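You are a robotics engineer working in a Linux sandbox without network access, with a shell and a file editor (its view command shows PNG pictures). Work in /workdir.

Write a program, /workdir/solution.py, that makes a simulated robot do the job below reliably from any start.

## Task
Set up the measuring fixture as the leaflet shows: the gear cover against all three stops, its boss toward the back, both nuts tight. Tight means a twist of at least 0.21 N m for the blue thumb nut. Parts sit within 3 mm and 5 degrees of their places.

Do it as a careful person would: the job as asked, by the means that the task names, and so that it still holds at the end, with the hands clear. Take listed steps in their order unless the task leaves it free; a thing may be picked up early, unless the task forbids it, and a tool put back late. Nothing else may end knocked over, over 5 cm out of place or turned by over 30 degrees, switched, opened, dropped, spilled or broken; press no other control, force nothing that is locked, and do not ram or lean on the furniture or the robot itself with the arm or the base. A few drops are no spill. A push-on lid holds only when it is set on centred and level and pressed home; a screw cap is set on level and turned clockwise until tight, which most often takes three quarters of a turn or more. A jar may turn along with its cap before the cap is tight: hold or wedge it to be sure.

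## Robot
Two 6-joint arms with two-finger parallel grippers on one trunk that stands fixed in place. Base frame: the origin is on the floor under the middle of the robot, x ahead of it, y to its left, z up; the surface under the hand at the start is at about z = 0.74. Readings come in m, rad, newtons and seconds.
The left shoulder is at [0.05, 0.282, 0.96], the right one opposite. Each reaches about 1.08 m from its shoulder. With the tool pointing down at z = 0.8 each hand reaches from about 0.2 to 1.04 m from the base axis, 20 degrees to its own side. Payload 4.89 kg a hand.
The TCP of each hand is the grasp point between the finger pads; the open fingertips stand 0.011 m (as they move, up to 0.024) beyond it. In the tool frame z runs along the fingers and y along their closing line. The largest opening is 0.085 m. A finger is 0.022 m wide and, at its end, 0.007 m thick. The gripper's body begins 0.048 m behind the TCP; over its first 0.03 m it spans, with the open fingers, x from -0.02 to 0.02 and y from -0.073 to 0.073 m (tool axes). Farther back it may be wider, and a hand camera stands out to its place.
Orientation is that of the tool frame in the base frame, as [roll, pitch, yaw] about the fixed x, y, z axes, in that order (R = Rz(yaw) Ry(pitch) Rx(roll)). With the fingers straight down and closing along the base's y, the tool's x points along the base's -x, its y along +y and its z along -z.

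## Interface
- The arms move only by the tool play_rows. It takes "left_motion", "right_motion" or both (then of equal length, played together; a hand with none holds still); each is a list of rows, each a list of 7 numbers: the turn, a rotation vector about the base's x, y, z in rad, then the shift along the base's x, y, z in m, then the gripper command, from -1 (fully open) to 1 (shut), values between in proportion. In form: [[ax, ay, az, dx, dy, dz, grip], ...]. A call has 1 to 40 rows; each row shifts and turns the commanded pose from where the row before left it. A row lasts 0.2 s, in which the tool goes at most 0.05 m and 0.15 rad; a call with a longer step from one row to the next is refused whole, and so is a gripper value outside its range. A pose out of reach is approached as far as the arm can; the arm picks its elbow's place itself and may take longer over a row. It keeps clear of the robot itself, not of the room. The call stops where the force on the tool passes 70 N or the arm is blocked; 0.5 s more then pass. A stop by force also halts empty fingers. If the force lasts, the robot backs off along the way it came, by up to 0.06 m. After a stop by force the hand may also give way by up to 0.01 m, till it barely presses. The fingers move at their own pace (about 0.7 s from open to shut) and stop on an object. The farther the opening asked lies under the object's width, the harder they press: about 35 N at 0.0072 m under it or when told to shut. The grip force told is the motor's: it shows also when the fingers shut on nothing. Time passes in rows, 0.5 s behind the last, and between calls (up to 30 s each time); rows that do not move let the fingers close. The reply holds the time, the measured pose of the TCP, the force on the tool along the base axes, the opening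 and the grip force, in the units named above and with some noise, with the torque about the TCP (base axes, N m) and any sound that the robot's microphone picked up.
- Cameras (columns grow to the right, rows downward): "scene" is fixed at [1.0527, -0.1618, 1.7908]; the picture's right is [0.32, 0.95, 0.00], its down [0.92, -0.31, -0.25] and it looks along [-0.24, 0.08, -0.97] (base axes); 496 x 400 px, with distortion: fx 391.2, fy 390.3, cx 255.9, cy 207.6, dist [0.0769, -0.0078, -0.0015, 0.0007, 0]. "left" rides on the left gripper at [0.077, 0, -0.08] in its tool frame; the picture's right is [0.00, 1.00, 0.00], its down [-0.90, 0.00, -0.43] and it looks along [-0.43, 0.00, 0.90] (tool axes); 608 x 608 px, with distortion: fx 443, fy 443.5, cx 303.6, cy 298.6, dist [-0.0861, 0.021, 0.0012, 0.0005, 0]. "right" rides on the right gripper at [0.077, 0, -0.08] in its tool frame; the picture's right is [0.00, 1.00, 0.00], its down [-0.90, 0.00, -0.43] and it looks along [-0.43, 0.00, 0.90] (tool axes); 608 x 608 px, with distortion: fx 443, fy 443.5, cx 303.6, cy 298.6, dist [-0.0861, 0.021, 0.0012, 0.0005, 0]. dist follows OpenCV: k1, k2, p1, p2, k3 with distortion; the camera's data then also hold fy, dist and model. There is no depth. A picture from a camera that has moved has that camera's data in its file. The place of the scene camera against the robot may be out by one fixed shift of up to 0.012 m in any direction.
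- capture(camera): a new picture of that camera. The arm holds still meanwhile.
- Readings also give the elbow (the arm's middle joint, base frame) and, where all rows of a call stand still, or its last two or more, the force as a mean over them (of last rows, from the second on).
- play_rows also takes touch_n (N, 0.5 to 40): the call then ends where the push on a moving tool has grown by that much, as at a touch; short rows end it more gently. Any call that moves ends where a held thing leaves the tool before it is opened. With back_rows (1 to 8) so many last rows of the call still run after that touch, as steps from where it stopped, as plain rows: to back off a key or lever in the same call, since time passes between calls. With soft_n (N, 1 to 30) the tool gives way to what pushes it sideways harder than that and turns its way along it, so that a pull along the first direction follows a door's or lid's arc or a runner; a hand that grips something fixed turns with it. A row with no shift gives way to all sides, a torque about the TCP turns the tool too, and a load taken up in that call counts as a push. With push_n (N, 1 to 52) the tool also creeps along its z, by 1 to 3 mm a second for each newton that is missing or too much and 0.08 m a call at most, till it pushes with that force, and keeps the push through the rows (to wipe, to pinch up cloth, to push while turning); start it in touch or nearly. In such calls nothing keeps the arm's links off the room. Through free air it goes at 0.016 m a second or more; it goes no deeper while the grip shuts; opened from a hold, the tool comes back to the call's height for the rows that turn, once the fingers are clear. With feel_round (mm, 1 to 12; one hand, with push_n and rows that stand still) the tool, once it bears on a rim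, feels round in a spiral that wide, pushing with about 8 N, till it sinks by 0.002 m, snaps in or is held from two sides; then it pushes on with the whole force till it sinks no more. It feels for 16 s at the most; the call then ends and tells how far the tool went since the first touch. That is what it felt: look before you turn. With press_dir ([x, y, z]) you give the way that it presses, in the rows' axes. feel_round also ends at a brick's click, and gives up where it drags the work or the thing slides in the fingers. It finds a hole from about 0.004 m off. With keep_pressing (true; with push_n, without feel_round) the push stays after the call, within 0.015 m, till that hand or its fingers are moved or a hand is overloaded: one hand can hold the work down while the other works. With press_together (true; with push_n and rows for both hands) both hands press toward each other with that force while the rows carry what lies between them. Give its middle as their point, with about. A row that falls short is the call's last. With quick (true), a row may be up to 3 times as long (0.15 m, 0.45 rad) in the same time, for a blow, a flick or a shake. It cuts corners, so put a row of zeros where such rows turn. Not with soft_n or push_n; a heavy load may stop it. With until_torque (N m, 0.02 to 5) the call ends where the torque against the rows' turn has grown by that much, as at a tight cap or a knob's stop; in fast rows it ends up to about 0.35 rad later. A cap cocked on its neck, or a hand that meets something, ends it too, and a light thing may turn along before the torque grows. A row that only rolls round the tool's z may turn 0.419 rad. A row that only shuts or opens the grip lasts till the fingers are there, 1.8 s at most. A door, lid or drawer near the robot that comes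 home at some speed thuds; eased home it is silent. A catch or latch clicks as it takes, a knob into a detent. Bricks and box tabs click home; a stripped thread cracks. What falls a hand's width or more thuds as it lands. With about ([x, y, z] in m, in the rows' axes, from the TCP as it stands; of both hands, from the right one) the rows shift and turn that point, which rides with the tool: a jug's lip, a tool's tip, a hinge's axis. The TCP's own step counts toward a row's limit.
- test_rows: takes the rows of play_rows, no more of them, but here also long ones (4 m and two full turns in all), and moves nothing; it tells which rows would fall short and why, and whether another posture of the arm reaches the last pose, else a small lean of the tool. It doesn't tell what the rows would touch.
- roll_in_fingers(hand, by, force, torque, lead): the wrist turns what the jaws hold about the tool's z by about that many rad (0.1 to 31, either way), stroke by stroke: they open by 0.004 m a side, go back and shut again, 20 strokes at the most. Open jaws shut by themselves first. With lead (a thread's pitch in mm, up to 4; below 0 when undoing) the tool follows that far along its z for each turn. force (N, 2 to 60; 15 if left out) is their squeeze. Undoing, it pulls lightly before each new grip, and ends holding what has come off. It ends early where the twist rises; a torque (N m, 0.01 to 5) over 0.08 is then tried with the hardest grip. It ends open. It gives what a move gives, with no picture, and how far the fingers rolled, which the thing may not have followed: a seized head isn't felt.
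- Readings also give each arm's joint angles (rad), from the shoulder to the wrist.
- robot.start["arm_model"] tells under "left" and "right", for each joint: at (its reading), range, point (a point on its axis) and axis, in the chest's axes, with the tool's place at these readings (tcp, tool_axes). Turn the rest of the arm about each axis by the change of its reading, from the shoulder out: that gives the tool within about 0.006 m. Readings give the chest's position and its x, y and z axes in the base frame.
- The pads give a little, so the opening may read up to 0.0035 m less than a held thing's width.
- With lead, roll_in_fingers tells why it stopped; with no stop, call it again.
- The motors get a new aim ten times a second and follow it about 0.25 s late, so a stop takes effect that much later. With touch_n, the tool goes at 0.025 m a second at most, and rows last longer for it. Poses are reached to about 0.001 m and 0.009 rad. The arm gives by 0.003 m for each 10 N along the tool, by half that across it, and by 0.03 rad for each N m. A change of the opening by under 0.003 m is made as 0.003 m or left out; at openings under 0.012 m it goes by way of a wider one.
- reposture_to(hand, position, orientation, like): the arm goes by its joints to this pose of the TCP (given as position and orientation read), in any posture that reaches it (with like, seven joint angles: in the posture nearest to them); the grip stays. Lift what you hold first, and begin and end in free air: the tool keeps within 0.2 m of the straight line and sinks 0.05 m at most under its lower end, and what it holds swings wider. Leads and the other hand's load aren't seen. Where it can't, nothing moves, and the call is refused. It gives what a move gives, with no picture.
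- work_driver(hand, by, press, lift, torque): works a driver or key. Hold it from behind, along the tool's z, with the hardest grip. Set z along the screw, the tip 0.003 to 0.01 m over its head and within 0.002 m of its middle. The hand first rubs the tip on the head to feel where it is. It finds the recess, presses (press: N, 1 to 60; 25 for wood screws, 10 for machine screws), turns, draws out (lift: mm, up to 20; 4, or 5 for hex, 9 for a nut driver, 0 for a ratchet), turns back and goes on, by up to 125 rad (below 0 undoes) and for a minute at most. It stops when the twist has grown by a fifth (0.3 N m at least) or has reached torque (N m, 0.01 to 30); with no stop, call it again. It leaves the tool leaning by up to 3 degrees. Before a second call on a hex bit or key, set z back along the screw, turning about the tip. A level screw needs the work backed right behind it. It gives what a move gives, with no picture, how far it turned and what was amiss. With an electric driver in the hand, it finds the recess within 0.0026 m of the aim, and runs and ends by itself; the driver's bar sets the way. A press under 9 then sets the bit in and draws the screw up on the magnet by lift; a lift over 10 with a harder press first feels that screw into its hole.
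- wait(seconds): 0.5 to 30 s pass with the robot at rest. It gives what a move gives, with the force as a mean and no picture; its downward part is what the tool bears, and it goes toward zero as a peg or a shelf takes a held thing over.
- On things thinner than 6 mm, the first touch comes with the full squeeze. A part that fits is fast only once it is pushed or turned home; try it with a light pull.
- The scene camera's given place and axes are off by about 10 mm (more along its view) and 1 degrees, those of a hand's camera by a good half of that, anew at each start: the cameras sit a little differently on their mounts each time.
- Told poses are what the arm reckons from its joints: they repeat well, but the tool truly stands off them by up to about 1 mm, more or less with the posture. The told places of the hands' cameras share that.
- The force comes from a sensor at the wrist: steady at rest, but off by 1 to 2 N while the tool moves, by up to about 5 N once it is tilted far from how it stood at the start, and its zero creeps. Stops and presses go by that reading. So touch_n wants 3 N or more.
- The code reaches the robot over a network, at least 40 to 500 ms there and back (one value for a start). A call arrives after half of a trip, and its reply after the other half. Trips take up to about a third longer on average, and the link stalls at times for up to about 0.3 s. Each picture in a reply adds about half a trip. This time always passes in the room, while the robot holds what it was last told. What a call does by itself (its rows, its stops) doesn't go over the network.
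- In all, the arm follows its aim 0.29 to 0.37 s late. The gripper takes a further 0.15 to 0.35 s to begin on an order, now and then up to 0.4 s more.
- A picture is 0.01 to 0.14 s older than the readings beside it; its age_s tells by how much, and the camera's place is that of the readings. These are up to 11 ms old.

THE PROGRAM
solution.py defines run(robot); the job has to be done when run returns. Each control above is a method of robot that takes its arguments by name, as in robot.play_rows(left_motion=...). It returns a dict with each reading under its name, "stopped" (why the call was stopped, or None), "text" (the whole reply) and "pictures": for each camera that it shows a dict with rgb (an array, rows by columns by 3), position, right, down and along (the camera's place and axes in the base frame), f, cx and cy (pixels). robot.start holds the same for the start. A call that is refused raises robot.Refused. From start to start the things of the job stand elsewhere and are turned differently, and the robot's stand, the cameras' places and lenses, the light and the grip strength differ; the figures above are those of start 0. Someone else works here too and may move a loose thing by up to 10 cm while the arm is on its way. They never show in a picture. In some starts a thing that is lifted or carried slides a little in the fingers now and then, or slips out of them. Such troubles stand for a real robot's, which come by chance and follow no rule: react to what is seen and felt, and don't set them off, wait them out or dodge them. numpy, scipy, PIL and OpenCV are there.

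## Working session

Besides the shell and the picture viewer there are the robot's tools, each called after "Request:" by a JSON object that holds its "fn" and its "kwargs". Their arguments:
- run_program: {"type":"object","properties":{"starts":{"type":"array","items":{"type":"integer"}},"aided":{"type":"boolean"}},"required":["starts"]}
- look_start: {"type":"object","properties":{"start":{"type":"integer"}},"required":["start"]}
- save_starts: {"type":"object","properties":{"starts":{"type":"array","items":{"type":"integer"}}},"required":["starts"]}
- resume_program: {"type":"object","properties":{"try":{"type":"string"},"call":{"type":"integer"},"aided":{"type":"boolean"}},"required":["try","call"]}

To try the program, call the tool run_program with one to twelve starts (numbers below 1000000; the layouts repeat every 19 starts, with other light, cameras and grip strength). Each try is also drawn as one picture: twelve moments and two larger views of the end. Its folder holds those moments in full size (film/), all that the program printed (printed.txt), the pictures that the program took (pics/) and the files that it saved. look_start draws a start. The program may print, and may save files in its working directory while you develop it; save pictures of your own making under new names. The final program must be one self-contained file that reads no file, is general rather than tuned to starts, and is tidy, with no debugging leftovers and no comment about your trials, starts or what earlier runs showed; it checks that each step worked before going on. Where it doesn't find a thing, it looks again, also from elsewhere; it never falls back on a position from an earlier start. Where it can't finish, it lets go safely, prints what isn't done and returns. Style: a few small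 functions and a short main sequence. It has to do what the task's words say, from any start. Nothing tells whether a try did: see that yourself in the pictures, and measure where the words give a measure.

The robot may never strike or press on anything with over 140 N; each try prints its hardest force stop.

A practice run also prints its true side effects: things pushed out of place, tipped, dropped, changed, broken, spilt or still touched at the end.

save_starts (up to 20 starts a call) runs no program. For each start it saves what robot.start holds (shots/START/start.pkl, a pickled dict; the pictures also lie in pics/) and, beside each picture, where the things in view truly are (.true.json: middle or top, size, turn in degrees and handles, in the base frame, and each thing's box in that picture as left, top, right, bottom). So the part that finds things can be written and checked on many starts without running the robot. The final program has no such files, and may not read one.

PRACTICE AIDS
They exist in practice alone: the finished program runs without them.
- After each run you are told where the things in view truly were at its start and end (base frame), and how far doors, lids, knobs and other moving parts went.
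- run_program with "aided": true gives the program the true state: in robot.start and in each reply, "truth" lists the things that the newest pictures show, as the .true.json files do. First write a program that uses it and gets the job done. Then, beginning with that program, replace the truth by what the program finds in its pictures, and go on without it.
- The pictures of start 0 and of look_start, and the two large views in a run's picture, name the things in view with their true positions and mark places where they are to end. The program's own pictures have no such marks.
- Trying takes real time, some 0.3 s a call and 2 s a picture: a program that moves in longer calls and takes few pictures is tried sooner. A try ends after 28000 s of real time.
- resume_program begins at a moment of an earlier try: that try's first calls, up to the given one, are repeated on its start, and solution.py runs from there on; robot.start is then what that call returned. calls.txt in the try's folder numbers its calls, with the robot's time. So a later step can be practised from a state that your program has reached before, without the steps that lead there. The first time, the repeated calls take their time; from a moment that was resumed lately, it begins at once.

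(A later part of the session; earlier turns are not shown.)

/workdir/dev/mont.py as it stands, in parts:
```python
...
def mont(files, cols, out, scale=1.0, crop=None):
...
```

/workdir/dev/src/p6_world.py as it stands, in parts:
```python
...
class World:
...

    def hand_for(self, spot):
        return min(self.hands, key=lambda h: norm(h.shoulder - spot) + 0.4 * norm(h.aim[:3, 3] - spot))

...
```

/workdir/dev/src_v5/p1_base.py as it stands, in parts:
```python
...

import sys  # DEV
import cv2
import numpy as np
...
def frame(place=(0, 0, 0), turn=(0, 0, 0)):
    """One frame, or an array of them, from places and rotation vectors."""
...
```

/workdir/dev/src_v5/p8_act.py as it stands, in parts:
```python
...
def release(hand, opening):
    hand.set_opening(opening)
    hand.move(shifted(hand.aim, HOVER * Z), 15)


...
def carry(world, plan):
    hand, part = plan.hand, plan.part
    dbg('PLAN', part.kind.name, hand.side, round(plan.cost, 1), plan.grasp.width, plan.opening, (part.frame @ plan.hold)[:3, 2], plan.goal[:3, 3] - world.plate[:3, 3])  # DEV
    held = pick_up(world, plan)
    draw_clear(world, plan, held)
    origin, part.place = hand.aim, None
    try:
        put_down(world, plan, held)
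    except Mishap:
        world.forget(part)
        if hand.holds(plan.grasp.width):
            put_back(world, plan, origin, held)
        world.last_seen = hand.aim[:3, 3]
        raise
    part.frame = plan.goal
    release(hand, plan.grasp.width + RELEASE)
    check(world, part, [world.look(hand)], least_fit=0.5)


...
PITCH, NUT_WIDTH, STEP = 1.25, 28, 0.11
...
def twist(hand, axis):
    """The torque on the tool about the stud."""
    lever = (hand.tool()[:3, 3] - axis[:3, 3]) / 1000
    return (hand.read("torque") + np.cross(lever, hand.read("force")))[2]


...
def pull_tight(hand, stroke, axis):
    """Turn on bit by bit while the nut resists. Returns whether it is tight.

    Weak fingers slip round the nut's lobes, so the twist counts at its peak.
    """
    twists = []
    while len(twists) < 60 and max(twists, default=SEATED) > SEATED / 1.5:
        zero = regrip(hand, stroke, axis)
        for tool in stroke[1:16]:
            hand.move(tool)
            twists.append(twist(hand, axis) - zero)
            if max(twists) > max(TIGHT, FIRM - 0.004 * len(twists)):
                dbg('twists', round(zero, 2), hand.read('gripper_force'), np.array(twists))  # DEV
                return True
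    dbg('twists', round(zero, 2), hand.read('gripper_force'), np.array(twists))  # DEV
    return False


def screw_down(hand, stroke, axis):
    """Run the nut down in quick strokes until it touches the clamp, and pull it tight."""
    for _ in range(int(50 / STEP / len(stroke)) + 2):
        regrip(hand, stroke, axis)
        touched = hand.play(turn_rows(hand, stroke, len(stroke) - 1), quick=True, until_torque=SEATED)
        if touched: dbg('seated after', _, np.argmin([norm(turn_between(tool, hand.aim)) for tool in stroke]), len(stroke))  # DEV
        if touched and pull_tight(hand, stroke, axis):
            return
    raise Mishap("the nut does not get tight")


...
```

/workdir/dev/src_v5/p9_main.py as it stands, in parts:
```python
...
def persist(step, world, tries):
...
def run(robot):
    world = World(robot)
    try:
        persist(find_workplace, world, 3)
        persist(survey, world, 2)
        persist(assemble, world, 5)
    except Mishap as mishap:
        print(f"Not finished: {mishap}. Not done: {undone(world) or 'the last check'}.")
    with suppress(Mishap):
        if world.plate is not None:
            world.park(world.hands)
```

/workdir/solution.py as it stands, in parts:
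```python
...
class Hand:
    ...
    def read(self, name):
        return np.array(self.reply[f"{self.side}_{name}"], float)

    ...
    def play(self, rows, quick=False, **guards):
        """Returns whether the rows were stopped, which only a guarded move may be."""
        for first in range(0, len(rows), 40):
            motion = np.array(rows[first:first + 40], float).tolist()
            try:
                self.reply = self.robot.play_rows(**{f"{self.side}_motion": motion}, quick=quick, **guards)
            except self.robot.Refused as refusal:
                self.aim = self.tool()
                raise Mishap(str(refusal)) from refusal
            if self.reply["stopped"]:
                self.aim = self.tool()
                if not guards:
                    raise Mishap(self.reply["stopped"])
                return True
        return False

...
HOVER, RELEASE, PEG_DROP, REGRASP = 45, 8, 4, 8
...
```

```bash
cd /workdir && python3 - <<'E'
import re
def sub(p, pairs):
    s=open(p).read()
    for a,b in pairs:
        assert s.count(a)==1,(p,a,s.count(a))
        s=s.replace(a,b)
    open(p,'w').write(s)
p='dev/src/p4_see.py'; s=open(p).read(); s=re.sub(r'\btrials\b','frames',s); open(p,'w').write(s)
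sub('dev/src/p6_world.py',[("""    def hand_for(self, spot):""","""    def set_back(self, mishap):
        print(f"Setback: {mishap}.")
        self.setbacks += 1

    def hand_for(self, spot):""")])
sub('dev/src/p8_act.py',[
('''Returns whether it is tight.

    Weak''','''Returns the twist once it is tight, else None.

    Weak'''),
("""  # DEV
                return True
""","""  # DEV
                return max(twists)
"""),
("""np.array(twists))  # DEV
    return False
""","""np.array(twists))  # DEV
    return None
"""),
('''and pull it tight."""''','''and pull it tight. Returns the twist."""'''),
("""        if touched and pull_tight(hand, stroke, axis):
            return
""","""        reached = pull_tight(hand, stroke, axis) if touched else None
        if reached:
            return reached
"""),
("""        screw_down(hand, stroke, axis)
        nut.frame, nut.tight = axis @ frame(40 * Z), True
    finally:
        release(hand, NUT_WIDTH + RELEASE)
""","""        reached = screw_down(hand, stroke, axis)
        nut.frame, nut.tight = axis @ frame(40 * Z), True
    finally:
        release(hand, NUT_WIDTH + RELEASE)
    print(f"The nut at {nut.place.name} is tightened with {reached:.2f} N m.")
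""")])
sub('dev/src/p9_main.py',[
("""        except Mishap:
            dbg('MISHAP', sys.exc_info()[1])  # DEV
            world.setbacks += 1
""","""        except Mishap as mishap:
            dbg('MISHAP', mishap)  # DEV
            world.set_back(mishap)
"""),
("""        except Mishap:
            dbg('RESTART', sys.exc_info()[1])  # DEV
            world.setbacks += 1
""","""        except Mishap as mishap:
            dbg('RESTART', mishap)  # DEV
            world.set_back(mishap)
"""),
("""        persist(assemble, world, 5)
""","""        persist(assemble, world, 5)
        print("The fixture is set up.")
""")])
sub('dev/src/p1_base.py',[("import sys  # DEV\n","")])
E
grep -n "frames" dev/src/p4_see.py; python3 dev/build.py && python3 dev/lint.py && python3 -c "
import importlib.util as u
s=u.spec_from_file_location('s','/workdir/solution.py'); m=u.module_from_spec(s); s.loader.exec_module(m); print('imports ok')"; diff dev/final_v5.py solution.py; rm -rf __pycache__
```

```text
76:        frames = pivot @ frame(steps[:, :3], steps[:, 3:]) @ inv(pivot) @ guess
79:            points, normals = outline(view, kind.pieces, frames[0], blockers)
81:                pixels = view.project(apply(frames, points))
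90:    return frames[0], np.concatenate(fits).mean()
93:def crease_scores(view, frames, blur):
94:    """How well the clamp's creases lie on edges of the picture, for each of these closely spaced frames."""
95:    where, points = frames[len(frames) // 2], CREASES.mean(1)
102:        return np.zeros(len(frames))
107:    slopes = (sample(gradient, view.project(apply(frames, points[shown]))) * normals).sum(2)
112:    """The frames of a held part that has shifted and turned between the pads."""
1585 lines
unused arg blueness r
size refine 25
size find_parts 29
162 functions
imports ok
536c536
<         trials = pivot @ frame(steps[:, :3], steps[:, 3:]) @ inv(pivot) @ guess
---
>         frames = pivot @ frame(steps[:, :3], steps[:, 3:]) @ inv(pivot) @ guess
539c539
<             points, normals = outline(view, kind.pieces, trials[0], blockers)
---
>             points, normals = outline(view, kind.pieces, frames[0], blockers)
541c541
<                 pixels = view.project(apply(trials, points))
---
>                 pixels = view.project(apply(frames, points))
550c550
<     return trials[0], np.concatenate(fits).mean()
---
>     return frames[0], np.concatenate(fits).mean()
553c553
< def crease_scores(view, trials, blur):
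---
> def crease_scores(view, frames, blur):
555c555
<     where, points = trials[len(trials) // 2], CREASES.mean(1)
---
>     where, points = frames[len(frames) // 2], CREASES.mean(1)
562c562
<         return np.zeros(len(trials))
---
>         return np.zeros(len(frames))
567c567
<     slopes = (sample(gradient, view.project(apply(trials, points[shown]))) * normals).sum(2)
---
>     slopes = (sample(gradient, view.project(apply(frames, points[shown]))) * normals).sum(2)
906a907,910
>     def set_back(self, mishap):
>         print(f"Setback: {mishap}.")
>         self.setbacks += 1
> 
1397c1401
<     """Turn on bit by bit while the nut resists. Returns whether it is tight.
---
>     """Turn on bit by bit while the nut resists. Returns the twist once it is tight, else None.
1408,1409c1412,1413
<                 return True
<     return False
---
>                 return max(twists)
>     return None
1413c1417
<     """Run the nut down in quick strokes until it touches the clamp, and pull it tight."""
---
>     """Run the nut down in quick strokes until it touches the clamp, and pull it tight. Returns the twist."""
1417,1418c1421,1423
<         if touched and pull_tight(hand, stroke, axis):
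<             return
---
>         reached = pull_tight(hand, stroke, axis) if touched else None
>         if reached:
>             return reached
1431c1436
<         screw_down(hand, stroke, axis)
---
>         reached = screw_down(hand, stroke, axis)
1434a1440
>     print(f"The nut at {nut.place.name} is tightened with {reached:.2f} N m.")
1494,1495c1500,1501
<         except Mishap:
<             world.setbacks += 1
---
>         except Mishap as mishap:
>             world.set_back(mishap)
1557,1558c1563,1564
<         except Mishap:
<             world.setbacks += 1
---
>         except Mishap as mishap:
>             world.set_back(mishap)
1573a1580
>         print("The fixture is set up.")
```

Request:
{"fn": "run_program", "kwargs": {"starts": [62,63,64,65,66,67,68,70,71,77,88,93], "aided": false}}

```text
start 62: the program ran to its end; ended at 491 s after 224 calls; force stops 1, the hardest at 70 N; side effects: none; picture: runs/019_start62/film.png
truly, at the start (base frame, m): short rest peg middle [0.712, -0.365, 0.763], turned -149.0 degrees; short rest peg middle [0.593, -0.219, 0.748], turned -90.0 degrees; short rest peg middle [0.805, -0.33, 0.763], turned 115.0 degrees; tall stop peg middle [0.766, -0.431, 0.748], turned -1.0 degrees; tall stop peg middle [0.639, -0.338, 0.769], turned -25.0 degrees; tall stop peg middle [0.739, -0.188, 0.756], turned -71.0 degrees; gear cover middle [0.744, 0.262, 0.762], turned -180.0 degrees; strap clamp middle [0.89, -0.373, 0.756], turned 54.0 degrees; strap clamp middle [0.927, -0.197, 0.753], turned 11.0 degrees; blue thumb nut middle [0.855, 0.15, 0.756], turned 90.0 degrees; blue thumb nut middle [0.855, 0.23, 0.756], turned 90.0 degrees; fixture leaflet middle [0.515, 0.03, 0.873], turned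 90.0 degrees; grid plate middle [0.785, -0.04, 0.786], turned 90.0 degrees; fixture kit board middle [0.785, -0.04, 0.759], turned 90.0 degrees
truly, at the end (base frame, m): short rest peg middle [0.731, -0.356, 0.756], turned -128.0 degrees; short rest peg middle [0.8, -0.01, 0.767], turned 168.0 degrees; short rest peg middle [0.8, -0.07, 0.767], turned 34.0 degrees; tall stop peg middle [0.766, -0.431, 0.748], turned -1.0 degrees; tall stop peg middle [0.639, -0.338, 0.769], turned -25.0 degrees; tall stop peg middle [0.739, -0.188, 0.756], turned -71.0 degrees; gear cover middle [0.744, 0.262, 0.762], turned -180.0 degrees; strap clamp middle [0.89, -0.373, 0.756], turned 54.0 degrees; strap clamp middle [0.927, -0.197, 0.753], turned 11.0 degrees; blue thumb nut middle [0.855, 0.15, 0.756], turned 90.0 degrees; blue thumb nut middle [0.855, 0.23, 0.756], turned 90.0 degrees
Setback: the fingers did not get hold of a rest peg.
Setback: the fingers did not get hold of a rest peg.
Setback: the fingers did not get hold of a rest peg.
Setback: the fingers did not get hold of a rest peg.
Setback: the fingers did not get hold of a rest peg.
Setback: stopped in row 1 (right hand): the force on the tool passed its limit at 70 N (the readings are from after the stop); the commanded pose is now the measured one.
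Setback: the fingers did not get hold of a rest peg.
Setback: the fingers did not get hold of a rest peg.
Setback: the fingers did not get hold of a rest peg.
Setback: stopped in row 1 (right hand): the held thing left the tool; the commanded pose is now the measured one.
Setback: a rest peg is not where it was.
Setback: stopped in row 1 (right hand): the held thing left the tool; the commanded pose is now the measured one.
Setback: the fingers did not get hold of a rest peg.
Setback: the fingers did not get hold of a rest peg.
Setback: the fingers did not get hold of a rest peg.
Setback: no rest peg could be brought to C4.
Not finished: no rest peg could be brought to C4. Not done: rest peg at C4, stop peg at C2, stop peg at D3, stop peg at D5, gear cover at the rests, strap clamp at B2, strap clamp at B6, thumb nut at B6, thumb nut at B2.

start 63: the program ran to its end; ended at 625 s after 295 calls; force stops 0; side effects: none; picture: runs/019_start63/film.png
truly, at the start (base frame, m): short rest peg middle [0.629, -0.268, 0.763], turned -159.0 degrees; short rest peg middle [0.668, -0.071, 0.763], turned 51.0 degrees; short rest peg middle [0.825, -0.299, 0.763], turned 87.0 degrees; tall stop peg middle [0.659, -0.307, 0.769], turned 126.0 degrees; tall stop peg middle [0.612, -0.317, 0.761], turned 111.0 degrees; tall stop peg middle [0.777, -0.125, 0.769], turned -45.0 degrees; gear cover middle [0.758, 0.246, 0.762], turned -101.0 degrees; strap clamp middle [0.902, -0.143, 0.768], turned -159.0 degrees; strap clamp middle [0.95, -0.332, 0.753], turned 8.0 degrees; blue thumb nut middle [0.855, 0.2, 0.756], turned 90.0 degrees; blue thumb nut middle [0.78, 0.363, 0.756], turned -38.0 degrees; fixture leaflet middle [0.515, 0.08, 0.873],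 turned 90.0 degrees; grid plate middle [0.785, 0.01, 0.786], turned 90.0 degrees; fixture kit board middle [0.785, 0.01, 0.759], turned 90.0 degrees
truly, at the end (base frame, m): tall stop peg middle [0.739, -0.02, 0.773], turned 135.0 degrees; tall stop peg middle [0.74, 0.04, 0.773], turned 117.0 degrees; tall stop peg middle [0.77, -0.051, 0.773], turned -63.0 degrees; gear cover middle [0.779, 0.005, 0.796], turned 89.0 degrees; strap clamp middle [0.799, 0.071, 0.784], turned -90.0 degrees; strap clamp middle [0.8, -0.051, 0.784], turned 90.0 degrees; blue thumb nut middle [0.8, -0.05, 0.812], turned 61.0 degrees; blue thumb nut middle [0.8, 0.07, 0.812], turned -71.0 degrees
The nut at B6 is tightened with 0.49 N m.
The nut at B2 is tightened with 0.40 N m.
The fixture is set up.

start 64: the program ran to its end; ended at 757 s after 340 calls; force stops 0; side effects: none; picture: runs/019_start64/film.png
truly, at the start (base frame, m): short rest peg middle [0.742, -0.225, 0.763], turned -51.0 degrees; short rest peg middle [0.668, -0.062, 0.763], turned 48.0 degrees; short rest peg middle [0.777, -0.322, 0.763], turned 2.0 degrees; tall stop peg middle [0.809, -0.279, 0.756], turned -94.0 degrees; tall stop peg middle [0.797, -0.141, 0.769], turned 22.0 degrees; tall stop peg middle [0.594, -0.159, 0.748], turned 88.0 degrees; gear cover middle [0.729, 0.342, 0.762], turned -140.0 degrees; strap clamp middle [0.925, -0.283, 0.756], turned 90.0 degrees; strap clamp middle [0.953, -0.217, 0.753], turned 0.0 degrees; blue thumb nut middle [0.855, 0.2, 0.756], turned 90.0 degrees; blue thumb nut middle [0.855, 0.28, 0.756], turned 90.0 degrees; fixture leaflet middle [0.515, 0.08, 0.873], turned 90.0 degrees; grid plate middle [0.785, 0.01, 0.786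], turned 90.0 degrees; fixture kit board middle [0.785, 0.01, 0.759], turned 90.0 degrees
truly, at the end (base frame, m): tall stop peg middle [0.74, -0.02, 0.773], turned -6.0 degrees; tall stop peg middle [0.77, -0.05, 0.773], turned 26.0 degrees; tall stop peg middle [0.74, 0.041, 0.773], turned 58.0 degrees; gear cover middle [0.78, 0.005, 0.796], turned 89.0 degrees; strap clamp middle [0.801, -0.051, 0.784], turned 90.0 degrees; strap clamp middle [0.801, 0.073, 0.784], turned -89.0 degrees; blue thumb nut middle [0.8, -0.05, 0.812], turned 63.0 degrees; blue thumb nut middle [0.8, 0.07, 0.812], turned 52.0 degrees
Setback: stopped in row 5 (right hand): the held thing left the tool; the commanded pose is now the measured one.
The nut at B6 is tightened with 0.32 N m.
The nut at B2 is tightened with 0.31 N m.
The fixture is set up.

start 65: the program ran to its end; ended at 628 s after 275 calls; force stops 0; side effects: none; picture: runs/019_start65/film.png
truly, at the start (base frame, m): short rest peg middle [0.649, -0.394, 0.763], turned -18.0 degrees; short rest peg middle [0.65, -0.185, 0.763], turned 176.0 degrees; short rest peg middle [0.708, -0.456, 0.755], turned 168.0 degrees; tall stop peg middle [0.795, -0.292, 0.769], turned -103.0 degrees; tall stop peg middle [0.647, -0.438, 0.769], turned -144.0 degrees; tall stop peg middle [0.677, -0.22, 0.769], turned -148.0 degrees; gear cover middle [0.758, 0.171, 0.762], turned -107.0 degrees; strap clamp middle [0.891, -0.403, 0.756], turned -45.0 degrees; strap clamp middle [0.876, -0.264, 0.768], turned 99.0 degrees; blue thumb nut middle [0.855, 0.1, 0.756], turned 90.0 degrees; blue thumb nut middle [0.855, 0.18, 0.756], turned 90.0 degrees; fixture leaflet middle [0.511, 0.004, 0.873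], turned 90.0 degrees; grid plate middle [0.785, -0.09, 0.786], turned 90.0 degrees; fixture kit board middle [0.785, -0.09, 0.759], turned 90.0 degrees
truly, at the end (base frame, m): short rest peg middle [0.8, -0.06, 0.767], turned -64.0 degrees; short rest peg middle [0.8, -0.119, 0.767], turned -107.0 degrees; tall stop peg middle [0.77, -0.15, 0.773], turned -99.0 degrees; tall stop peg middle [0.74, -0.12, 0.773], turned -135.0 degrees; tall stop peg middle [0.74, -0.06, 0.773], turned -149.0 degrees; gear cover middle [0.779, -0.095, 0.796], turned 90.0 degrees; strap clamp middle [0.801, -0.151, 0.784], turned 90.0 degrees; strap clamp middle [0.8, -0.028, 0.784], turned -90.0 degrees; blue thumb nut middle [0.8, -0.15, 0.812], turned 50.0 degrees; blue thumb nut middle [0.8, -0.03, 0.812], turned 53.0 degrees
The nut at B6 is tightened with 0.37 N m.
The nut at B2 is tightened with 0.35 N m.
The fixture is set up.

start 66: the program ran to its end; ended at 611 s after 283 calls; force stops 0; side effects: none; picture: runs/019_start66/film.png
truly, at the start (base frame, m): short rest peg middle [0.652, -0.236, 0.763], turned -58.0 degrees; short rest peg middle [0.694, 0.081, 0.763], turned 172.0 degrees; short rest peg middle [0.729, -0.304, 0.755], turned 124.0 degrees; tall stop peg middle [0.693, -0.286, 0.769], turned 119.0 degrees; tall stop peg middle [0.797, -0.194, 0.769], turned -57.0 degrees; tall stop peg middle [0.663, -0.062, 0.769], turned 6.0 degrees; gear cover middle [0.723, 0.335, 0.762], turned 51.0 degrees; strap clamp middle [0.972, -0.277, 0.748], turned 65.0 degrees; strap clamp middle [0.885, -0.138, 0.756], turned -179.0 degrees; blue thumb nut middle [0.855, 0.25, 0.756], turned 90.0 degrees; blue thumb nut middle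 [0.855, 0.33, 0.756], turned 90.0 degrees; fixture leaflet middle [0.515, 0.13, 0.873], turned 90.0 degrees; fixture kit board middle [0.785, 0.06, 0.759], turned 90.0 degrees; grid plate middle [0.785, 0.06, 0.786], turned 90.0 degrees
truly, at the end (base frame, m): tall stop peg middle [0.77, -0.001, 0.773], turned 117.0 degrees; tall stop peg middle [0.74, 0.09, 0.773], turned -63.0 degrees; tall stop peg middle [0.74, 0.03, 0.773], turned -2.0 degrees; gear cover middle [0.779, 0.055, 0.796], turned 90.0 degrees; strap clamp middle [0.801, 0.121, 0.784], turned -90.0 degrees; strap clamp middle [0.8, -0.001, 0.784], turned 90.0 degrees; blue thumb nut middle [0.8, 0.12, 0.812], turned 53.0 degrees; blue thumb nut middle [0.8, 0.0, 0.812], turned 56.0 degrees
The nut at B6 is tightened with 0.38 N m.
The nut at B2 is tightened with 0.36 N m.
The fixture is set up.

start 67: the program ran to its end; ended at 670 s after 338 calls; force stops 0; side effects: none; picture: runs/019_start67/film.png
truly, at the start (base frame, m): short rest peg middle [0.643, -0.243, 0.763], turned -152.0 degrees; short rest peg middle [0.603, -0.098, 0.755], turned -56.0 degrees; short rest peg middle [0.695, -0.264, 0.755], turned 14.0 degrees; tall stop peg middle [0.776, -0.244, 0.769], turned 132.0 degrees; tall stop peg middle [0.791, -0.152, 0.769], turned 81.0 degrees; tall stop peg middle [0.688, 0.089, 0.769], turned 104.0 degrees; gear cover middle [0.692, 0.351, 0.762], turned 52.0 degrees; strap clamp middle [0.867, -0.194, 0.756], turned -79.0 degrees; strap clamp middle [0.925, -0.104, 0.756], turned -120.0 degrees; blue thumb nut middle [0.855, 0.3, 0.756], turned 90.0 degrees; blue thumb nut middle [0.783, 0.429, 0.756], turned -104.0 degrees; fixture leaflet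 middle [0.515, 0.18, 0.873], turned 90.0 degrees; grid plate middle [0.785, 0.11, 0.786], turned 90.0 degrees; fixture kit board middle [0.785, 0.11, 0.759], turned 90.0 degrees
truly, at the end (base frame, m): tall stop peg middle [0.739, 0.08, 0.773], turned 135.0 degrees; tall stop peg middle [0.74, 0.14, 0.773], turned 81.0 degrees; tall stop peg middle [0.77, 0.049, 0.773], turned 117.0 degrees; gear cover middle [0.78, 0.105, 0.796], turned 90.0 degrees; strap clamp middle [0.8, 0.048, 0.784], turned 90.0 degrees; strap clamp middle [0.8, 0.172, 0.784], turned -90.0 degrees; blue thumb nut middle [0.8, 0.17, 0.812], turned 47.0 degrees; blue thumb nut middle [0.8, 0.05, 0.812], turned -119.0 degrees
Setback: a rest peg is not where it was.
Setback: no rest peg can be taken up.
Setback: stopped in row 6 (left hand): the held thing left the tool; the commanded pose is now the measured one.
The nut at B6 is tightened with 0.34 N m.
The nut at B2 is tightened with 0.35 N m.
The fixture is set up.

start 68: the program ran to its end; ended at 597 s after 296 calls; force stops 0; side effects: none; picture: runs/019_start68/film.png
truly, at the start (base frame, m): short rest peg middle [0.825, -0.203, 0.763], turned 153.0 degrees; short rest peg middle [0.616, -0.073, 0.755], turned 72.0 degrees; short rest peg middle [0.816, -0.159, 0.763], turned 35.0 degrees; tall stop peg middle [0.823, -0.036, 0.769], turned -111.0 degrees; tall stop peg middle [0.683, -0.221, 0.769], turned -49.0 degrees; tall stop peg middle [0.636, 0.007, 0.769], turned 100.0 degrees; gear cover middle [0.711, 0.387, 0.762], turned 144.0 degrees; strap clamp middle [0.925, -0.241, 0.753], turned -126.0 degrees; strap clamp middle [0.912, -0.044, 0.756], turned 139.0 degrees; blue thumb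 nut middle [0.855, 0.3, 0.756], turned 90.0 degrees; blue thumb nut middle [0.855, 0.38, 0.756], turned 90.0 degrees; fixture leaflet middle [0.515, 0.18, 0.873], turned 90.0 degrees; grid plate middle [0.785, 0.11, 0.786], turned 90.0 degrees; fixture kit board middle [0.785, 0.11, 0.759], turned 90.0 degrees
truly, at the end (base frame, m): tall stop peg middle [0.74, 0.14, 0.773], turned -117.0 degrees; tall stop peg middle [0.74, 0.08, 0.773], turned -53.0 degrees; tall stop peg middle [0.77, 0.049, 0.773], turned 135.0 degrees; gear cover middle [0.78, 0.105, 0.796], turned 90.0 degrees; strap clamp middle [0.8, 0.048, 0.784], turned 90.0 degrees; strap clamp middle [0.8, 0.172, 0.784], turned -90.0 degrees; blue thumb nut middle [0.8, 0.05, 0.812], turned 63.0 degrees; blue thumb nut middle [0.8, 0.17, 0.812], turned 49.0 degrees
Setback: stopped in row 5 (right hand): the held thing left the tool; the commanded pose is now the measured one.
The nut at B6 is tightened with 0.33 N m.
The nut at B2 is tightened with 0.35 N m.
The fixture is set up.

start 70: the program ran to its end; ended at 657 s after 277 calls; force stops 0; side effects: none; picture: runs/019_start70/film.png
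truly, at the start (base frame, m): short rest peg middle [0.797, -0.243, 0.763], turned -141.0 degrees; short rest peg middle [0.674, 0.023, 0.763], turned -90.0 degrees; short rest peg middle [0.722, -0.244, 0.763], turned 7.0 degrees; tall stop peg middle [0.808, -0.209, 0.769], turned 114.0 degrees; tall stop peg middle [0.73, -0.316, 0.769], turned 58.0 degrees; tall stop peg middle [0.605, -0.209, 0.761], turned -147.0 degrees; gear cover middle [0.75, 0.234, 0.762], turned 58.0 degrees; strap clamp middle [0.963, -0.259, 0.753], turned -3.0 degrees; strap clamp middle [0.961, -0.341, 0.748], turned 52.0 degrees; blue thumb nut middle [0.855, 0.2, 0.756], turned 90.0 degrees; blue thumb nut middle [0.855, 0.28, 0.756], turned 90.0 degrees; fixture leaflet middle [0.515, 0.08, 0.873], turned 90.0 degrees; grid plate middle [0.785, 0.01, 0.786], turned 90.0 degrees; fixture kit board middle [0.785, 0.01, 0.759], turned 90.0 degrees
truly, at the end (base frame, m): tall stop peg middle [0.77, -0.05, 0.773], turned 117.0 degrees; tall stop peg middle [0.739, 0.04, 0.773], turned 52.0 degrees; tall stop peg middle [0.739, -0.02, 0.773], turned -153.0 degrees; gear cover middle [0.779, 0.005, 0.796], turned 90.0 degrees; strap clamp middle [0.8, 0.072, 0.784], turned -89.0 degrees; strap clamp middle [0.801, -0.051, 0.784], turned 90.0 degrees; blue thumb nut middle [0.8, -0.05, 0.812], turned 51.0 degrees; blue thumb nut middle [0.8, 0.07, 0.812], turned 56.0 degrees
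The nut at B6 is tightened with 0.35 N m.
The nut at B2 is tightened with 0.39 N m.
The fixture is set up.

start 71: the program ran to its end; ended at 701 s after 313 calls; force stops 0; side effects: none; picture: runs/019_start71/film.png
truly, at the start (base frame, m): short rest peg middle [0.821, -0.26, 0.763], turned -101.0 degrees; short rest peg middle [0.695, -0.115, 0.763], turned -10.0 degrees; short rest peg middle [0.66, -0.332, 0.763], turned -173.0 degrees; tall stop peg middle [0.721, -0.248, 0.769], turned -115.0 degrees; tall stop peg middle [0.649, -0.284, 0.769], turned -59.0 degrees; tall stop peg middle [0.689, 0.063, 0.769], turned -145.0 degrees; gear cover middle [0.693, 0.256, 0.762], turned 90.0 degrees; strap clamp middle [0.945, -0.266, 0.752], turned 118.0 degrees; strap clamp middle [0.898, -0.147, 0.756], turned -150.0 degrees; blue thumb nut middle [0.855, 0.2, 0.756], turned 90.0 degrees; blue thumb nut middle [0.855, 0.28, 0.756], turned 90.0 degrees; fixture leaflet middle [0.515, 0.08, 0.873], turned 90.0 degrees; grid plate middle [0.785, 0.01, 0.786], turned 90.0 degrees; fixture kit board middle [0.785, 0.01, 0.759], turned 90.0 degrees
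truly, at the end (base frame, m): tall stop peg middle [0.74, -0.02, 0.773], turned -117.0 degrees; tall stop peg middle [0.77, -0.051, 0.773], turned -63.0 degrees; tall stop peg middle [0.74, 0.04, 0.773], turned -153.0 degrees; gear cover middle [0.78, 0.005, 0.796], turned 90.0 degrees; strap clamp middle [0.8, 0.071, 0.784], turned -90.0 degrees; strap clamp middle [0.8, -0.051, 0.784], turned 89.0 degrees; blue thumb nut middle [0.8, -0.05, 0.812], turned 59.0 degrees; blue thumb nut middle [0.8, 0.07, 0.812], turned 56.0 degrees
Setback: stopped in row 6 (right hand): the held thing left the tool; the commanded pose is now the measured one.
The nut at B6 is tightened with 0.32 N m.
The nut at B2 is tightened with 0.31 N m.
The fixture is set up.

start 77: the program ran to its end; ended at 849 s after 419 calls; force stops 0; side effects: none; picture: runs/019_start77/film.png
truly, at the start (base frame, m): short rest peg middle [0.779, -0.259, 0.755], turned -37.0 degrees; short rest peg middle [0.838, -0.034, 0.763], turned -34.0 degrees; short rest peg middle [0.71, -0.17, 0.755], turned 130.0 degrees; tall stop peg middle [0.83, -0.199, 0.76], turned -138.0 degrees; tall stop peg middle [0.714, -0.12, 0.761], turned -167.0 degrees; tall stop peg middle [0.91, -0.087, 0.756], turned 91.0 degrees; gear cover middle [0.809, 0.408, 0.762], turned 29.0 degrees; strap clamp middle [1.023, -0.174, 0.756], turned -143.0 degrees; strap clamp middle [1.008, -0.081, 0.756], turned -151.0 degrees; blue thumb nut middle [0.955, 0.3, 0.756], turned 90.0 degrees; blue thumb nut middle [0.955, 0.38, 0.756], turned 90.0 degrees; fixture leaflet middle [0.615, 0.18, 0.873], turned 90.0 degrees; grid plate middle [0.885, 0.11, 0.786], turned 90.0 degrees; fixture kit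 board middle [0.885, 0.11, 0.759], turned 90.0 degrees
truly, at the end (base frame, m): tall stop peg middle [0.839, 0.08, 0.773], turned 117.0 degrees; tall stop peg middle [0.87, 0.05, 0.773], turned -81.0 degrees; tall stop peg middle [0.84, 0.14, 0.773], turned -9.0 degrees; gear cover middle [0.879, 0.105, 0.796], turned 90.0 degrees; strap clamp middle [0.9, 0.049, 0.784], turned 89.0 degrees; strap clamp middle [0.901, 0.172, 0.784], turned -90.0 degrees; blue thumb nut middle [0.9, 0.05, 0.812], turned 54.0 degrees; blue thumb nut middle [0.9, 0.17, 0.812], turned 51.0 degrees
Setback: stopped in row 5 (left hand): the held thing left the tool; the commanded pose is now the measured one.
Setback: stopped in row 5 (left hand): the held thing left the tool; the commanded pose is now the measured one.
Setback: a stop peg is not where it was.
The nut at B6 is tightened with 0.30 N m.
The nut at B2 is tightened with 0.32 N m.
The fixture is set up.

start 88: the program ran to its end; ended at 852 s after 353 calls; force stops 0; side effects: none; picture: runs/019_start88/film.png
truly, at the start (base frame, m): short rest peg middle [0.76, -0.246, 0.763], turned 118.0 degrees; short rest peg middle [0.754, 0.123, 0.763], turned -167.0 degrees; short rest peg middle [0.721, -0.141, 0.755], turned 88.0 degrees; tall stop peg middle [0.84, -0.231, 0.769], turned 52.0 degrees; tall stop peg middle [0.73, -0.201, 0.769], turned 96.0 degrees; tall stop peg middle [0.741, 0.075, 0.769], turned -112.0 degrees; gear cover middle [0.778, 0.423, 0.762], turned -124.0 degrees; strap clamp middle [1.003, -0.282, 0.751], turned 14.0 degrees; strap clamp middle [1.07, -0.056, 0.753], turned -28.0 degrees; blue thumb nut middle [0.955, 0.3, 0.756], turned 90.0 degrees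; blue thumb nut middle [0.955, 0.38, 0.756], turned 90.0 degrees; fixture leaflet middle [0.605, 0.204, 0.873], turned 90.0 degrees
truly, at the end (base frame, m): tall stop peg middle [0.84, 0.141, 0.773], turned 73.0 degrees; tall stop peg middle [0.84, 0.081, 0.773], turned 103.0 degrees; tall stop peg middle [0.87, 0.05, 0.773], turned -63.0 degrees; gear cover middle [0.88, 0.106, 0.796], turned 90.0 degrees; strap clamp middle [0.9, 0.172, 0.784], turned -90.0 degrees; strap clamp middle [0.9, 0.049, 0.784], turned 89.0 degrees; blue thumb nut middle [0.9, 0.051, 0.812], turned 65.0 degrees; blue thumb nut middle [0.9, 0.17, 0.812], turned 54.0 degrees; fixture leaflet middle [0.605, 0.204, 0.873], turned 90.0 degrees
The nut at B6 is tightened with 0.33 N m.
The nut at B2 is tightened with 0.35 N m.
The fixture is set up.

start 93: the program ran to its end; ended at 818 s after 377 calls; force stops 0; side effects: none; picture: runs/019_start93/film.png
truly, at the start (base frame, m): short rest peg middle [0.74, -0.202, 0.763], turned 126.0 degrees; short rest peg middle [0.788, 0.017, 0.763], turned 136.0 degrees; short rest peg middle [0.918, -0.223, 0.763], turned 170.0 degrees; tall stop peg middle [0.689, -0.289, 0.748], turned 89.0 degrees; tall stop peg middle [0.906, -0.287, 0.769], turned -153.0 degrees; tall stop peg middle [0.754, -0.077, 0.756], turned -126.0 degrees; gear cover middle [0.786, 0.3, 0.762], turned 45.0 degrees; strap clamp middle [1.041, -0.305, 0.753], turned -65.0 degrees; strap clamp middle [1.029, -0.121, 0.756], turned -63.0 degrees; blue thumb nut middle [0.955, 0.25, 0.756], turned 90.0 degrees; blue thumb nut middle [0.877, 0.376, 0.756], turned -95.0 degrees; fixture leaflet middle [0.615, 0.13, 0.873], turned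 90.0 degrees
truly, at the end (base frame, m): tall stop peg middle [0.839, 0.03, 0.773], turned -115.0 degrees; tall stop peg middle [0.869, 0.0, 0.773], turned -153.0 degrees; tall stop peg middle [0.839, 0.09, 0.773], turned 9.0 degrees; gear cover middle [0.879, 0.056, 0.796], turned 90.0 degrees; strap clamp middle [0.9, -0.002, 0.784], turned 90.0 degrees; strap clamp middle [0.9, 0.122, 0.784], turned -90.0 degrees; blue thumb nut middle [0.899, 0.0, 0.812], turned 47.0 degrees; blue thumb nut middle [0.9, 0.12, 0.812], turned -125.0 degrees
Setback: a stop peg is not where it was.
Setback: stopped in row 10 (right hand): the held thing left the tool; the commanded pose is now the measured one.
Setback: a strap clamp is not where it was.
The nut at B6 is tightened with 0.36 N m.
The nut at B2 is tightened with 0.41 N m.
The fixture is set up.
```

```bash
cd /workdir; md5sum solution.py; cp solution.py dev/final_v5.py; rm -rf dev/src_v5; cp -r dev/src dev/src_v5; ls runs/019_start62 runs/019_start62/pics | head -150 | tr '\n' ' '; echo; cat runs/019_start62/calls.txt | tr '\n' ';' | sed 's/play_rows/p/g; s/capture/CAP/g'; echo; cat dev/mont.py; cat dev/lib.py | head -60
```

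```text
dcdda1003029eb6fdfb8bda2cd55c9c8  solution.py
runs/019_start62: calls.txt film film.png pics printed.txt solution.py  runs/019_start62/pics: 000_left.json 000_left.png 000_right.json 000_right.png 000_scene.json 000_scene.png 004_scene.json 004_scene.png 007_right.json 007_right.png 009_right.json 009_right.png 012_right.json 012_right.png 015_right.json 015_right.png 017_right.json 017_right.png 020_right.json 020_right.png 022_right.json 022_right.png 024_right.json 024_right.png 028_left.json 028_left.png 031_left.json 031_left.png 033_left.json 033_left.png 036_left.json 036_left.png 038_left.json 038_left.png 041_left.json 041_left.png 047_right.json 047_right.png 052_right.json 052_right.png 054_right.json 054_right.png 059_right.json 059_right.png 063_right.json 063_right.png 071_right.json 071_right.png 074_right.json 074_right.png 078_right.json 078_right.png 086_right.json 086_right.png 089_right.json 089_right.png 094_left.json 094_left.png 099_left.json 099_left.png 104_left.json 104_left.png 108_left.json 108_left.png 113_left.json 113_left.png 117_left.json 117_left.png 122_right.json 122_right.png 130_right.json 130_right.png 133_right.json 133_right.png 137_right.json 137_right.png 144_right.json 144_right.png 147_right.json 147_right.png 150_right.json 150_right.png 158_right.json 158_right.png 160_right.json 160_right.png 164_right.json 164_right.png 170_right.json 170_right.png 177_right.json 177_right.png 180_right.json 180_right.png 183_right.json 183_right.png 191_right.json 191_right.png 193_right.json 193_right.png 196_right.json 196_right.png 204_right.json 204_right.png 206_right.json 206_right.png 210_right.json 210_right.png 215_right.json 215_right.png 218_right.json 218_right.png 220_right.json 220_right.png 224_right.json 224_right.png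 230_right.json 230_right.png 236_right.json 236_right.png 238_right.json 238_right.png 242_right.json 242_right.png 249_right.json 249_right.png 251_right.json 251_right.png 255_right.json 255_right.png 261_right.json 261_right.png 263_right.json 263_right.png 
1 3.3 s p;2 6.1 s p;3 6.2 s CAP;4 11.5 s p;5 11.7 s CAP;6 15.3 s p;7 15.4 s CAP;8 18.2 s p;9 18.4 s CAP;10 23.5 s p;11 23.6 s CAP;12 26.3 s p;13 26.5 s CAP;14 29.1 s p;15 29.3 s CAP;16 31.2 s p;17 31.3 s CAP;18 34.0 s p;19 34.1 s CAP;20 38.6 s p;21 42.2 s p;22 42.3 s CAP;23 46.7 s p;24 46.8 s CAP;25 49.5 s p;26 49.6 s CAP;27 53.4 s p;28 53.5 s CAP;29 55.9 s p;30 56.0 s CAP;31 58.7 s p;32 58.9 s CAP;33 75.0 s p;34 78.1 s p;35 81.1 s p;36 81.2 s CAP;37 84.3 s p;38 85.9 s p;39 89.8 s p;40 90.0 s CAP;41 91.6 s p;42 91.7 s CAP;43 94.7 s p;44 96.5 s p;45 98.1 s p;46 98.3 s CAP;47 100.1 s p;48 103.3 s p;49 103.5 s CAP;50 106.6 s p;51 108.2 s p;52 109.8 s p;53 111.3 s p;54 113.0 s p;55 114.5 s p;56 114.7 s CAP;57 117.4 s p;58 117.5 s CAP;59 120.1 s p;60 124.5 s p;61 124.7 s CAP;62 127.6 s p;63 129.4 s p;64 131.0 s p;65 132.6 s p;66 134.6 s p;67 136.4 s p;68 136.5 s CAP;69 139.6 s p;70 139.8 s CAP;71 148.8 s p;72 151.3 s p;73 156.4 s p;74 156.5 s CAP;75 159.6 s p;76 161.9 s p;77 166.6 s p;78 166.7 s CAP;79 169.6 s p;80 171.0 s p;81 172.6 s p;82 172.7 s CAP;83 174.5 s p;84 179.1 s p;85 179.2 s CAP;86 182.3 s p;87 183.7 s p;88 190.0 s p;89 190.1 s CAP;90 193.1 s p;91 194.4 s p;92 196.0 s p;93 196.1 s CAP;94 200.8 s p;95 205.2 s p;96 208.8 s p;97 209.0 s CAP;98 212.1 s p;99 213.8 s p;100 216.1 s p;101 217.7 s p;102 220.3 s p;103 221.9 s p;104 222.1 s CAP;105 224.8 s p;106 225.1 s CAP;107 231.0 s p;108 236.7 s p;109 236.8 s CAP;110 239.9 s p;111 241.5 s p;112 242.8 s p;113 244.4 s p;114 246.3 s p;115 247.9 s p;116 248.0 s CAP;117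 250.3 s p;118 250.4 s CAP;119 255.6 s p;120 262.4 s p;121 262.5 s CAP;122 265.6 s p;123 267.4 s p;124 269.4 s p;125 271.0 s p;126 273.9 s p;127 275.8 s p;128 275.9 s CAP;129 278.2 s p;130 278.4 s CAP;131 283.5 s p;132 290.1 s p;133 290.3 s CAP;134 293.4 s p;135 295.0 s p;136 299.8 s p;137 301.6 s p;138 301.7 s CAP;139 304.8 s p;140 306.6 s p;141 308.1 s p;142 309.7 s p;143 312.1 s p;144 313.7 s p;145 313.9 s CAP;146 316.2 s p;147 316.3 s CAP;148 321.5 s p;149 323.7 s p;150 323.9 s CAP;151 327.0 s p;152 329.0 s p;153 330.8 s p;154 332.4 s p;155 334.2 s p;156 335.8 s p;157 335.9 s CAP;158 338.5 s p;159 338.6 s CAP;160 344.1 s p;161 346.7 s p;162 346.9 s CAP;163 350.0 s p;164 351.8 s p;165 353.8 s p;166 355.4 s p;167 357.6 s p;168 359.2 s p;169 359.3 s CAP;170 361.4 s p;171 361.5 s CAP;172 367.5 s p;173 374.7 s p;174 374.9 s CAP;175 377.8 s p;176 379.1 s p;177 384.1 s p;178 386.7 s p;179 386.8 s CAP;180 389.4 s p;181 391.7 s p;182 391.9 s CAP;183 394.4 s p;184 394.5 s CAP;185 400.2 s p;186 402.8 s p;187 403.0 s CAP;188 405.9 s p;189 407.6 s p;190 412.1 s p;191 418.3 s p;192 418.5 s CAP;193 421.9 s p;194 422.9 s p;195 424.4 s p;196 426.9 s p;197 428.9 s p;198 429.0 s CAP;199 431.3 s p;200 431.4 s CAP;201 437.3 s p;202 442.7 s p;203 442.8 s CAP;204 445.9 s p;205 447.6 s p;206 449.6 s p;207 451.2 s p;208 454.4 s p;209 456.3 s p;210 456.4 s CAP;211 459.1 s p;212 459.2 s CAP;213 465.0 s p;214 471.2 s p;215 471.3 s CAP;216 474.6 s p;217 475.6 s p;218 477.2 s p;219 480.4 s p;220 482.6 s p;221 482.7 s CAP;222 485.0 s p;223 485.1 s CAP;224 490.6 s p;
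import cv2, numpy as np, sys
def mont(files, cols, out, scale=1.0, crop=None):
    ims=[cv2.imread(f) if isinstance(f,str) else f for f in files]
    if crop: ims=[i[crop[1]:crop[3],crop[0]:crop[2]] for i in ims]
    ims=[cv2.resize(i,None,fx=scale,fy=scale,interpolation=cv2.INTER_CUBIC if scale>1 else cv2.INTER_AREA) for i in ims]
    h=max(i.shape[0] for i in ims); w=max(i.shape[1] for i in ims)
    rows=(len(ims)+cols-1)//cols
    M=np.zeros((rows*h,cols*w,3),np.uint8)
    for k,i in enumerate(ims):
        r,c=divmod(k,cols); M[r*h:r*h+i.shape[0],c*w:c*w+i.shape[1]]=i
    cv2.imwrite(out,M)
if __name__=='__main__':
    out,cols,scale=sys.argv[1],int(sys.argv[2]),float(sys.argv[3])
    mont(sys.argv[4:],cols,out,scale)
import glob, pickle, json, sys, time
import numpy as np
np.set_printoptions(precision=2, suppress=True, linewidth=200)
sys.path.insert(0,'/workdir/dev')
from mont import mont
SRC=''.join(open(f).read() for f in sorted(glob.glob('/workdir/dev/src/p*.py')))
open('/workdir/dev/main.py','w').write(SRC)
from main import *
import main as _m; _m.dbg=lambda *a: None
def start(i): return pickle.load(open(f'/workdir/shots/{i}/start.pkl','rb'))
def truth(i): return json.load(open(f'/workdir/shots/{i}/pics/000_scene.true.json'))['things']
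PLATES={0:(785,10),1:(885,110),2:(835,-90),3:(785,60),4:(785,10),5:(785,-40),6:(785,10),7:(785,10),8:(785,-90),9:(785,60),10:(785,110),11:(785,110),12:(885,110),13:(785,10),14:(785,10),15:(785,10),16:(785,10),17:(885,60),18:(785,10)}
def yawof(F): return np.degrees(np.arctan2(F[1,0],F[0,0]))
import re, os
class H:
    def __init__(s,side): s.side=side; s.mount=np.eye(4); s.w=85
    def opening(s): return s.w
def load(run):
    """-> hands, scene views, hand views (with .n call number)"""
    d=f'/workdir/runs/{run}'; log=pickle.load(open(d+'/log.pkl','rb')); hs={k:H(k) for k in('right','left')}; S=[];V=[]; last=None
    files=[f for f in sorted(glob.glob(d+'/pics/*.png'),key=lambda f:int(os.path.basename(f).split('_')[0])) if not os.path.basename(f).startswith('000')]
    files=files[len(files)-sum(x[1]=='capture' for x in log):]
    for n,name,kw,rep in log:
        if name=='capture':
            c=kw['camera']; P=dict(rep['picture']); f=files.pop(0); assert c in f; P['rgb']=cv2.imread(f)[...,::-1]
            v=View(P,hs.get(c)); v.n=n; v.file=f; v.P=P; v.last=last; v.state=rep.get('state'); (S if c=='scene' else V).append(v)
        else:
            last=rep
            for h in hs: hs[h].w=rep[h+'_grip_width']*1000
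    return list(hs.values()),S,V
def rv(F): return Rotation.from_matrix(F[:3,:3]).as_rotvec()
SURVEYS={**{i:f'009_start{i}' for i in (0,1,3,12)},**{i:f'010_start{i}' for i in (2,4,5,6,7,8,11,15,16,17)}}
NAMES={'sh':REST,'ta':STOP,'ge':COVER,'st':CLAMP,'bl':NUT}
CENTRE={REST:(0,0,3),STOP:(0,0,9),COVER:(0,0,14),CLAMP:(-2,0,20),NUT:(0,0,8.5)}
def anchor(v,P):
    v.holes=find_holes(v,P)
    if len(v.holes[0])>=3:
        c=lambda x: v.camera@frame(x[:3],.003*x[3:])
        v.camera=c(least_squares(lambda x:np.r_[x,2*hole_errors(v,P,c(x)).ravel()],np.zeros(6),loss='soft_l1').x)
def surveyed(i):
    hs,S,V=load(SURVEYS[i]); P0=frame((*PLATES[i],764))
    for k,v in enumerate(V):
        if k in (0,1,2,3,8,9,10,11): v.holes=find_holes(v,find_plate(v,P0,30,0.05))
    P=calibrate(V,P0,hs)
    for v in V: v.holes=find_holes(v,P)
    P=calibrate(V,P,hs)
    for v in V: anchor(v,P)
    Ps=find_plate(S[0],frame((800,0,764)),300,.5); L=inv(Ps)@find_leaflet(S[:1],Ps@frame((-180,0,-24)),(80,220),5,.2); L=inv(P)@find_leaflet(V,P@L,(26,14),2,.04)
    return hs,S,V,P,L
def draw(v,parts,col=(0,255,0),scale=1):
    im=v.rgb[...,::-1].astype(np.uint8).copy()
    if scale!=1: im=cv2.resize(im,None,fx=scale,fy=scale,interpolation=cv2.INTER_CUBIC)
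    for p in parts:
        for pcs,c in ((p.kind.pieces,col),([corners(p.kind.mark)] if p.kind.mark else [],(255,0,255))):
            if pcs:
                pts,_=outline(v,pcs,p.frame,[])
                for q in v.project(apply(p.frame,pts)): cv2.circle(im,tuple(((q+.5)*scale-.5).round().astype(int)),scale//2,c,-1)
    return im
```

View /workdir/runs/019_start62/film.png

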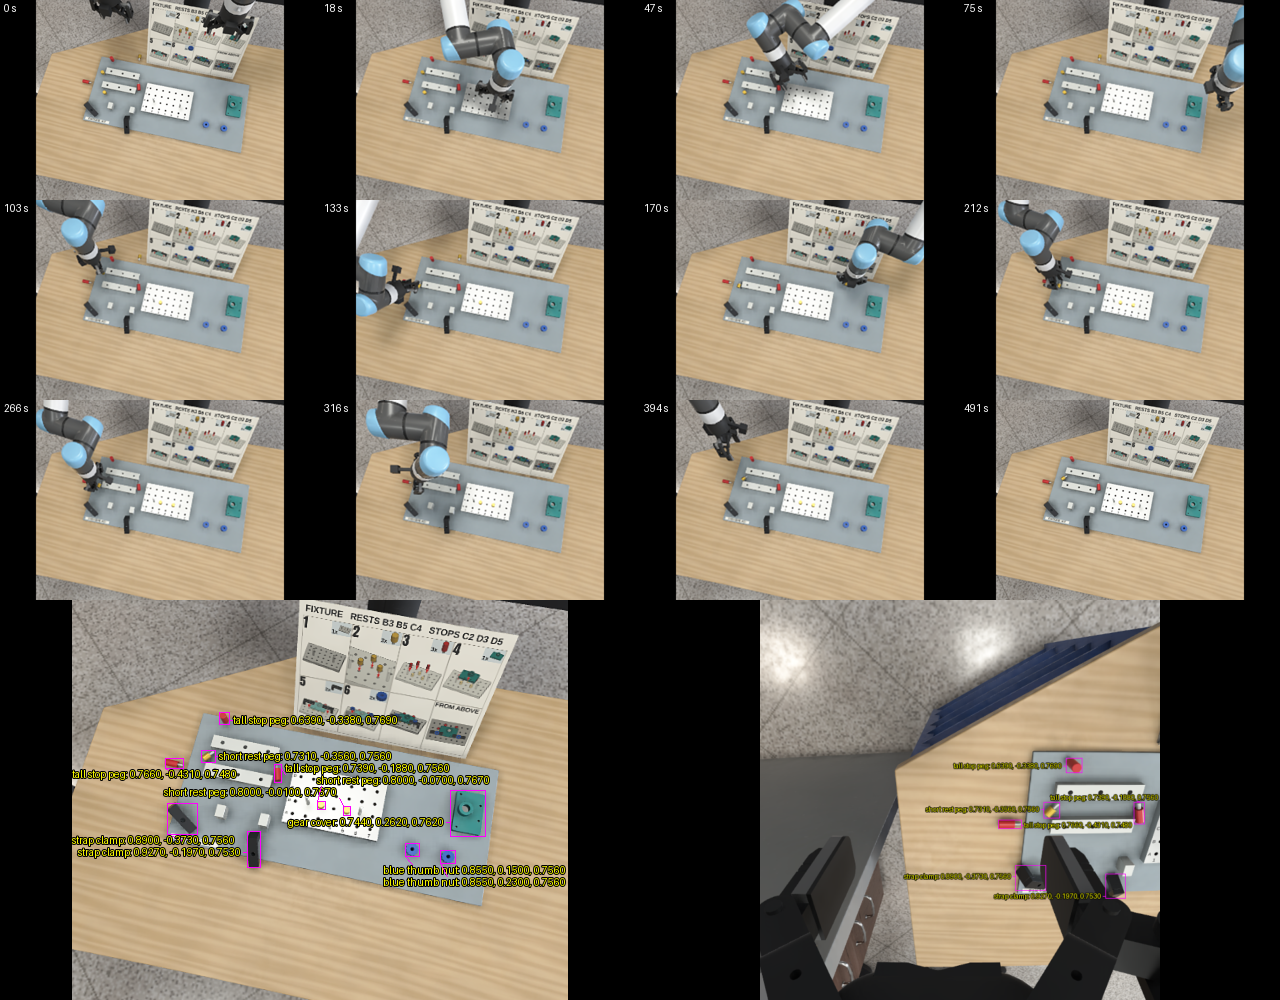

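```bash
cd /workdir/runs/019_start62/pics && python3 - <<'E'
import sys,glob,cv2
sys.path.insert(0,'/workdir/dev')
from mont import mont
fs=sorted(glob.glob('*.png'))
sel=[f for f in fs if 59<=int(f[:3])<=165]
ims=[]
for f in sel:
    im=cv2.imread(f); cv2.putText(im,f[:5],(10,50),0,1.6,(0,255,255),4); ims.append(im)
print(len(ims)); mont(ims,6,'/workdir/dev/a.png',0.45)
sel=[f for f in fs if int(f[:3])>165]
ims=[]
for f in sel:
    im=cv2.imread(f); cv2.putText(im,f[:5],(10,50),0,1.6,(0,255,255),4); ims.append(im)
print(len(ims)); mont(ims,6,'/workdir/dev/b.png',0.45)
E
cat 063_right.json
```

```text
23
23
{"position": [0.6699, -0.2999, 0.9119], "right": [0.8229, 0.5681, -0.0043], "down": [0.515, -0.7428, 0.4279], "along": [0.2399, -0.3544, -0.9038], "f": 443.0, "cx": 303.6, "cy": 298.6, "fy": 443.5, "dist": [-0.0861, 0.021, 0.0012, 0.0005, 0], "model": "radial", "age_s": 0.123}
```

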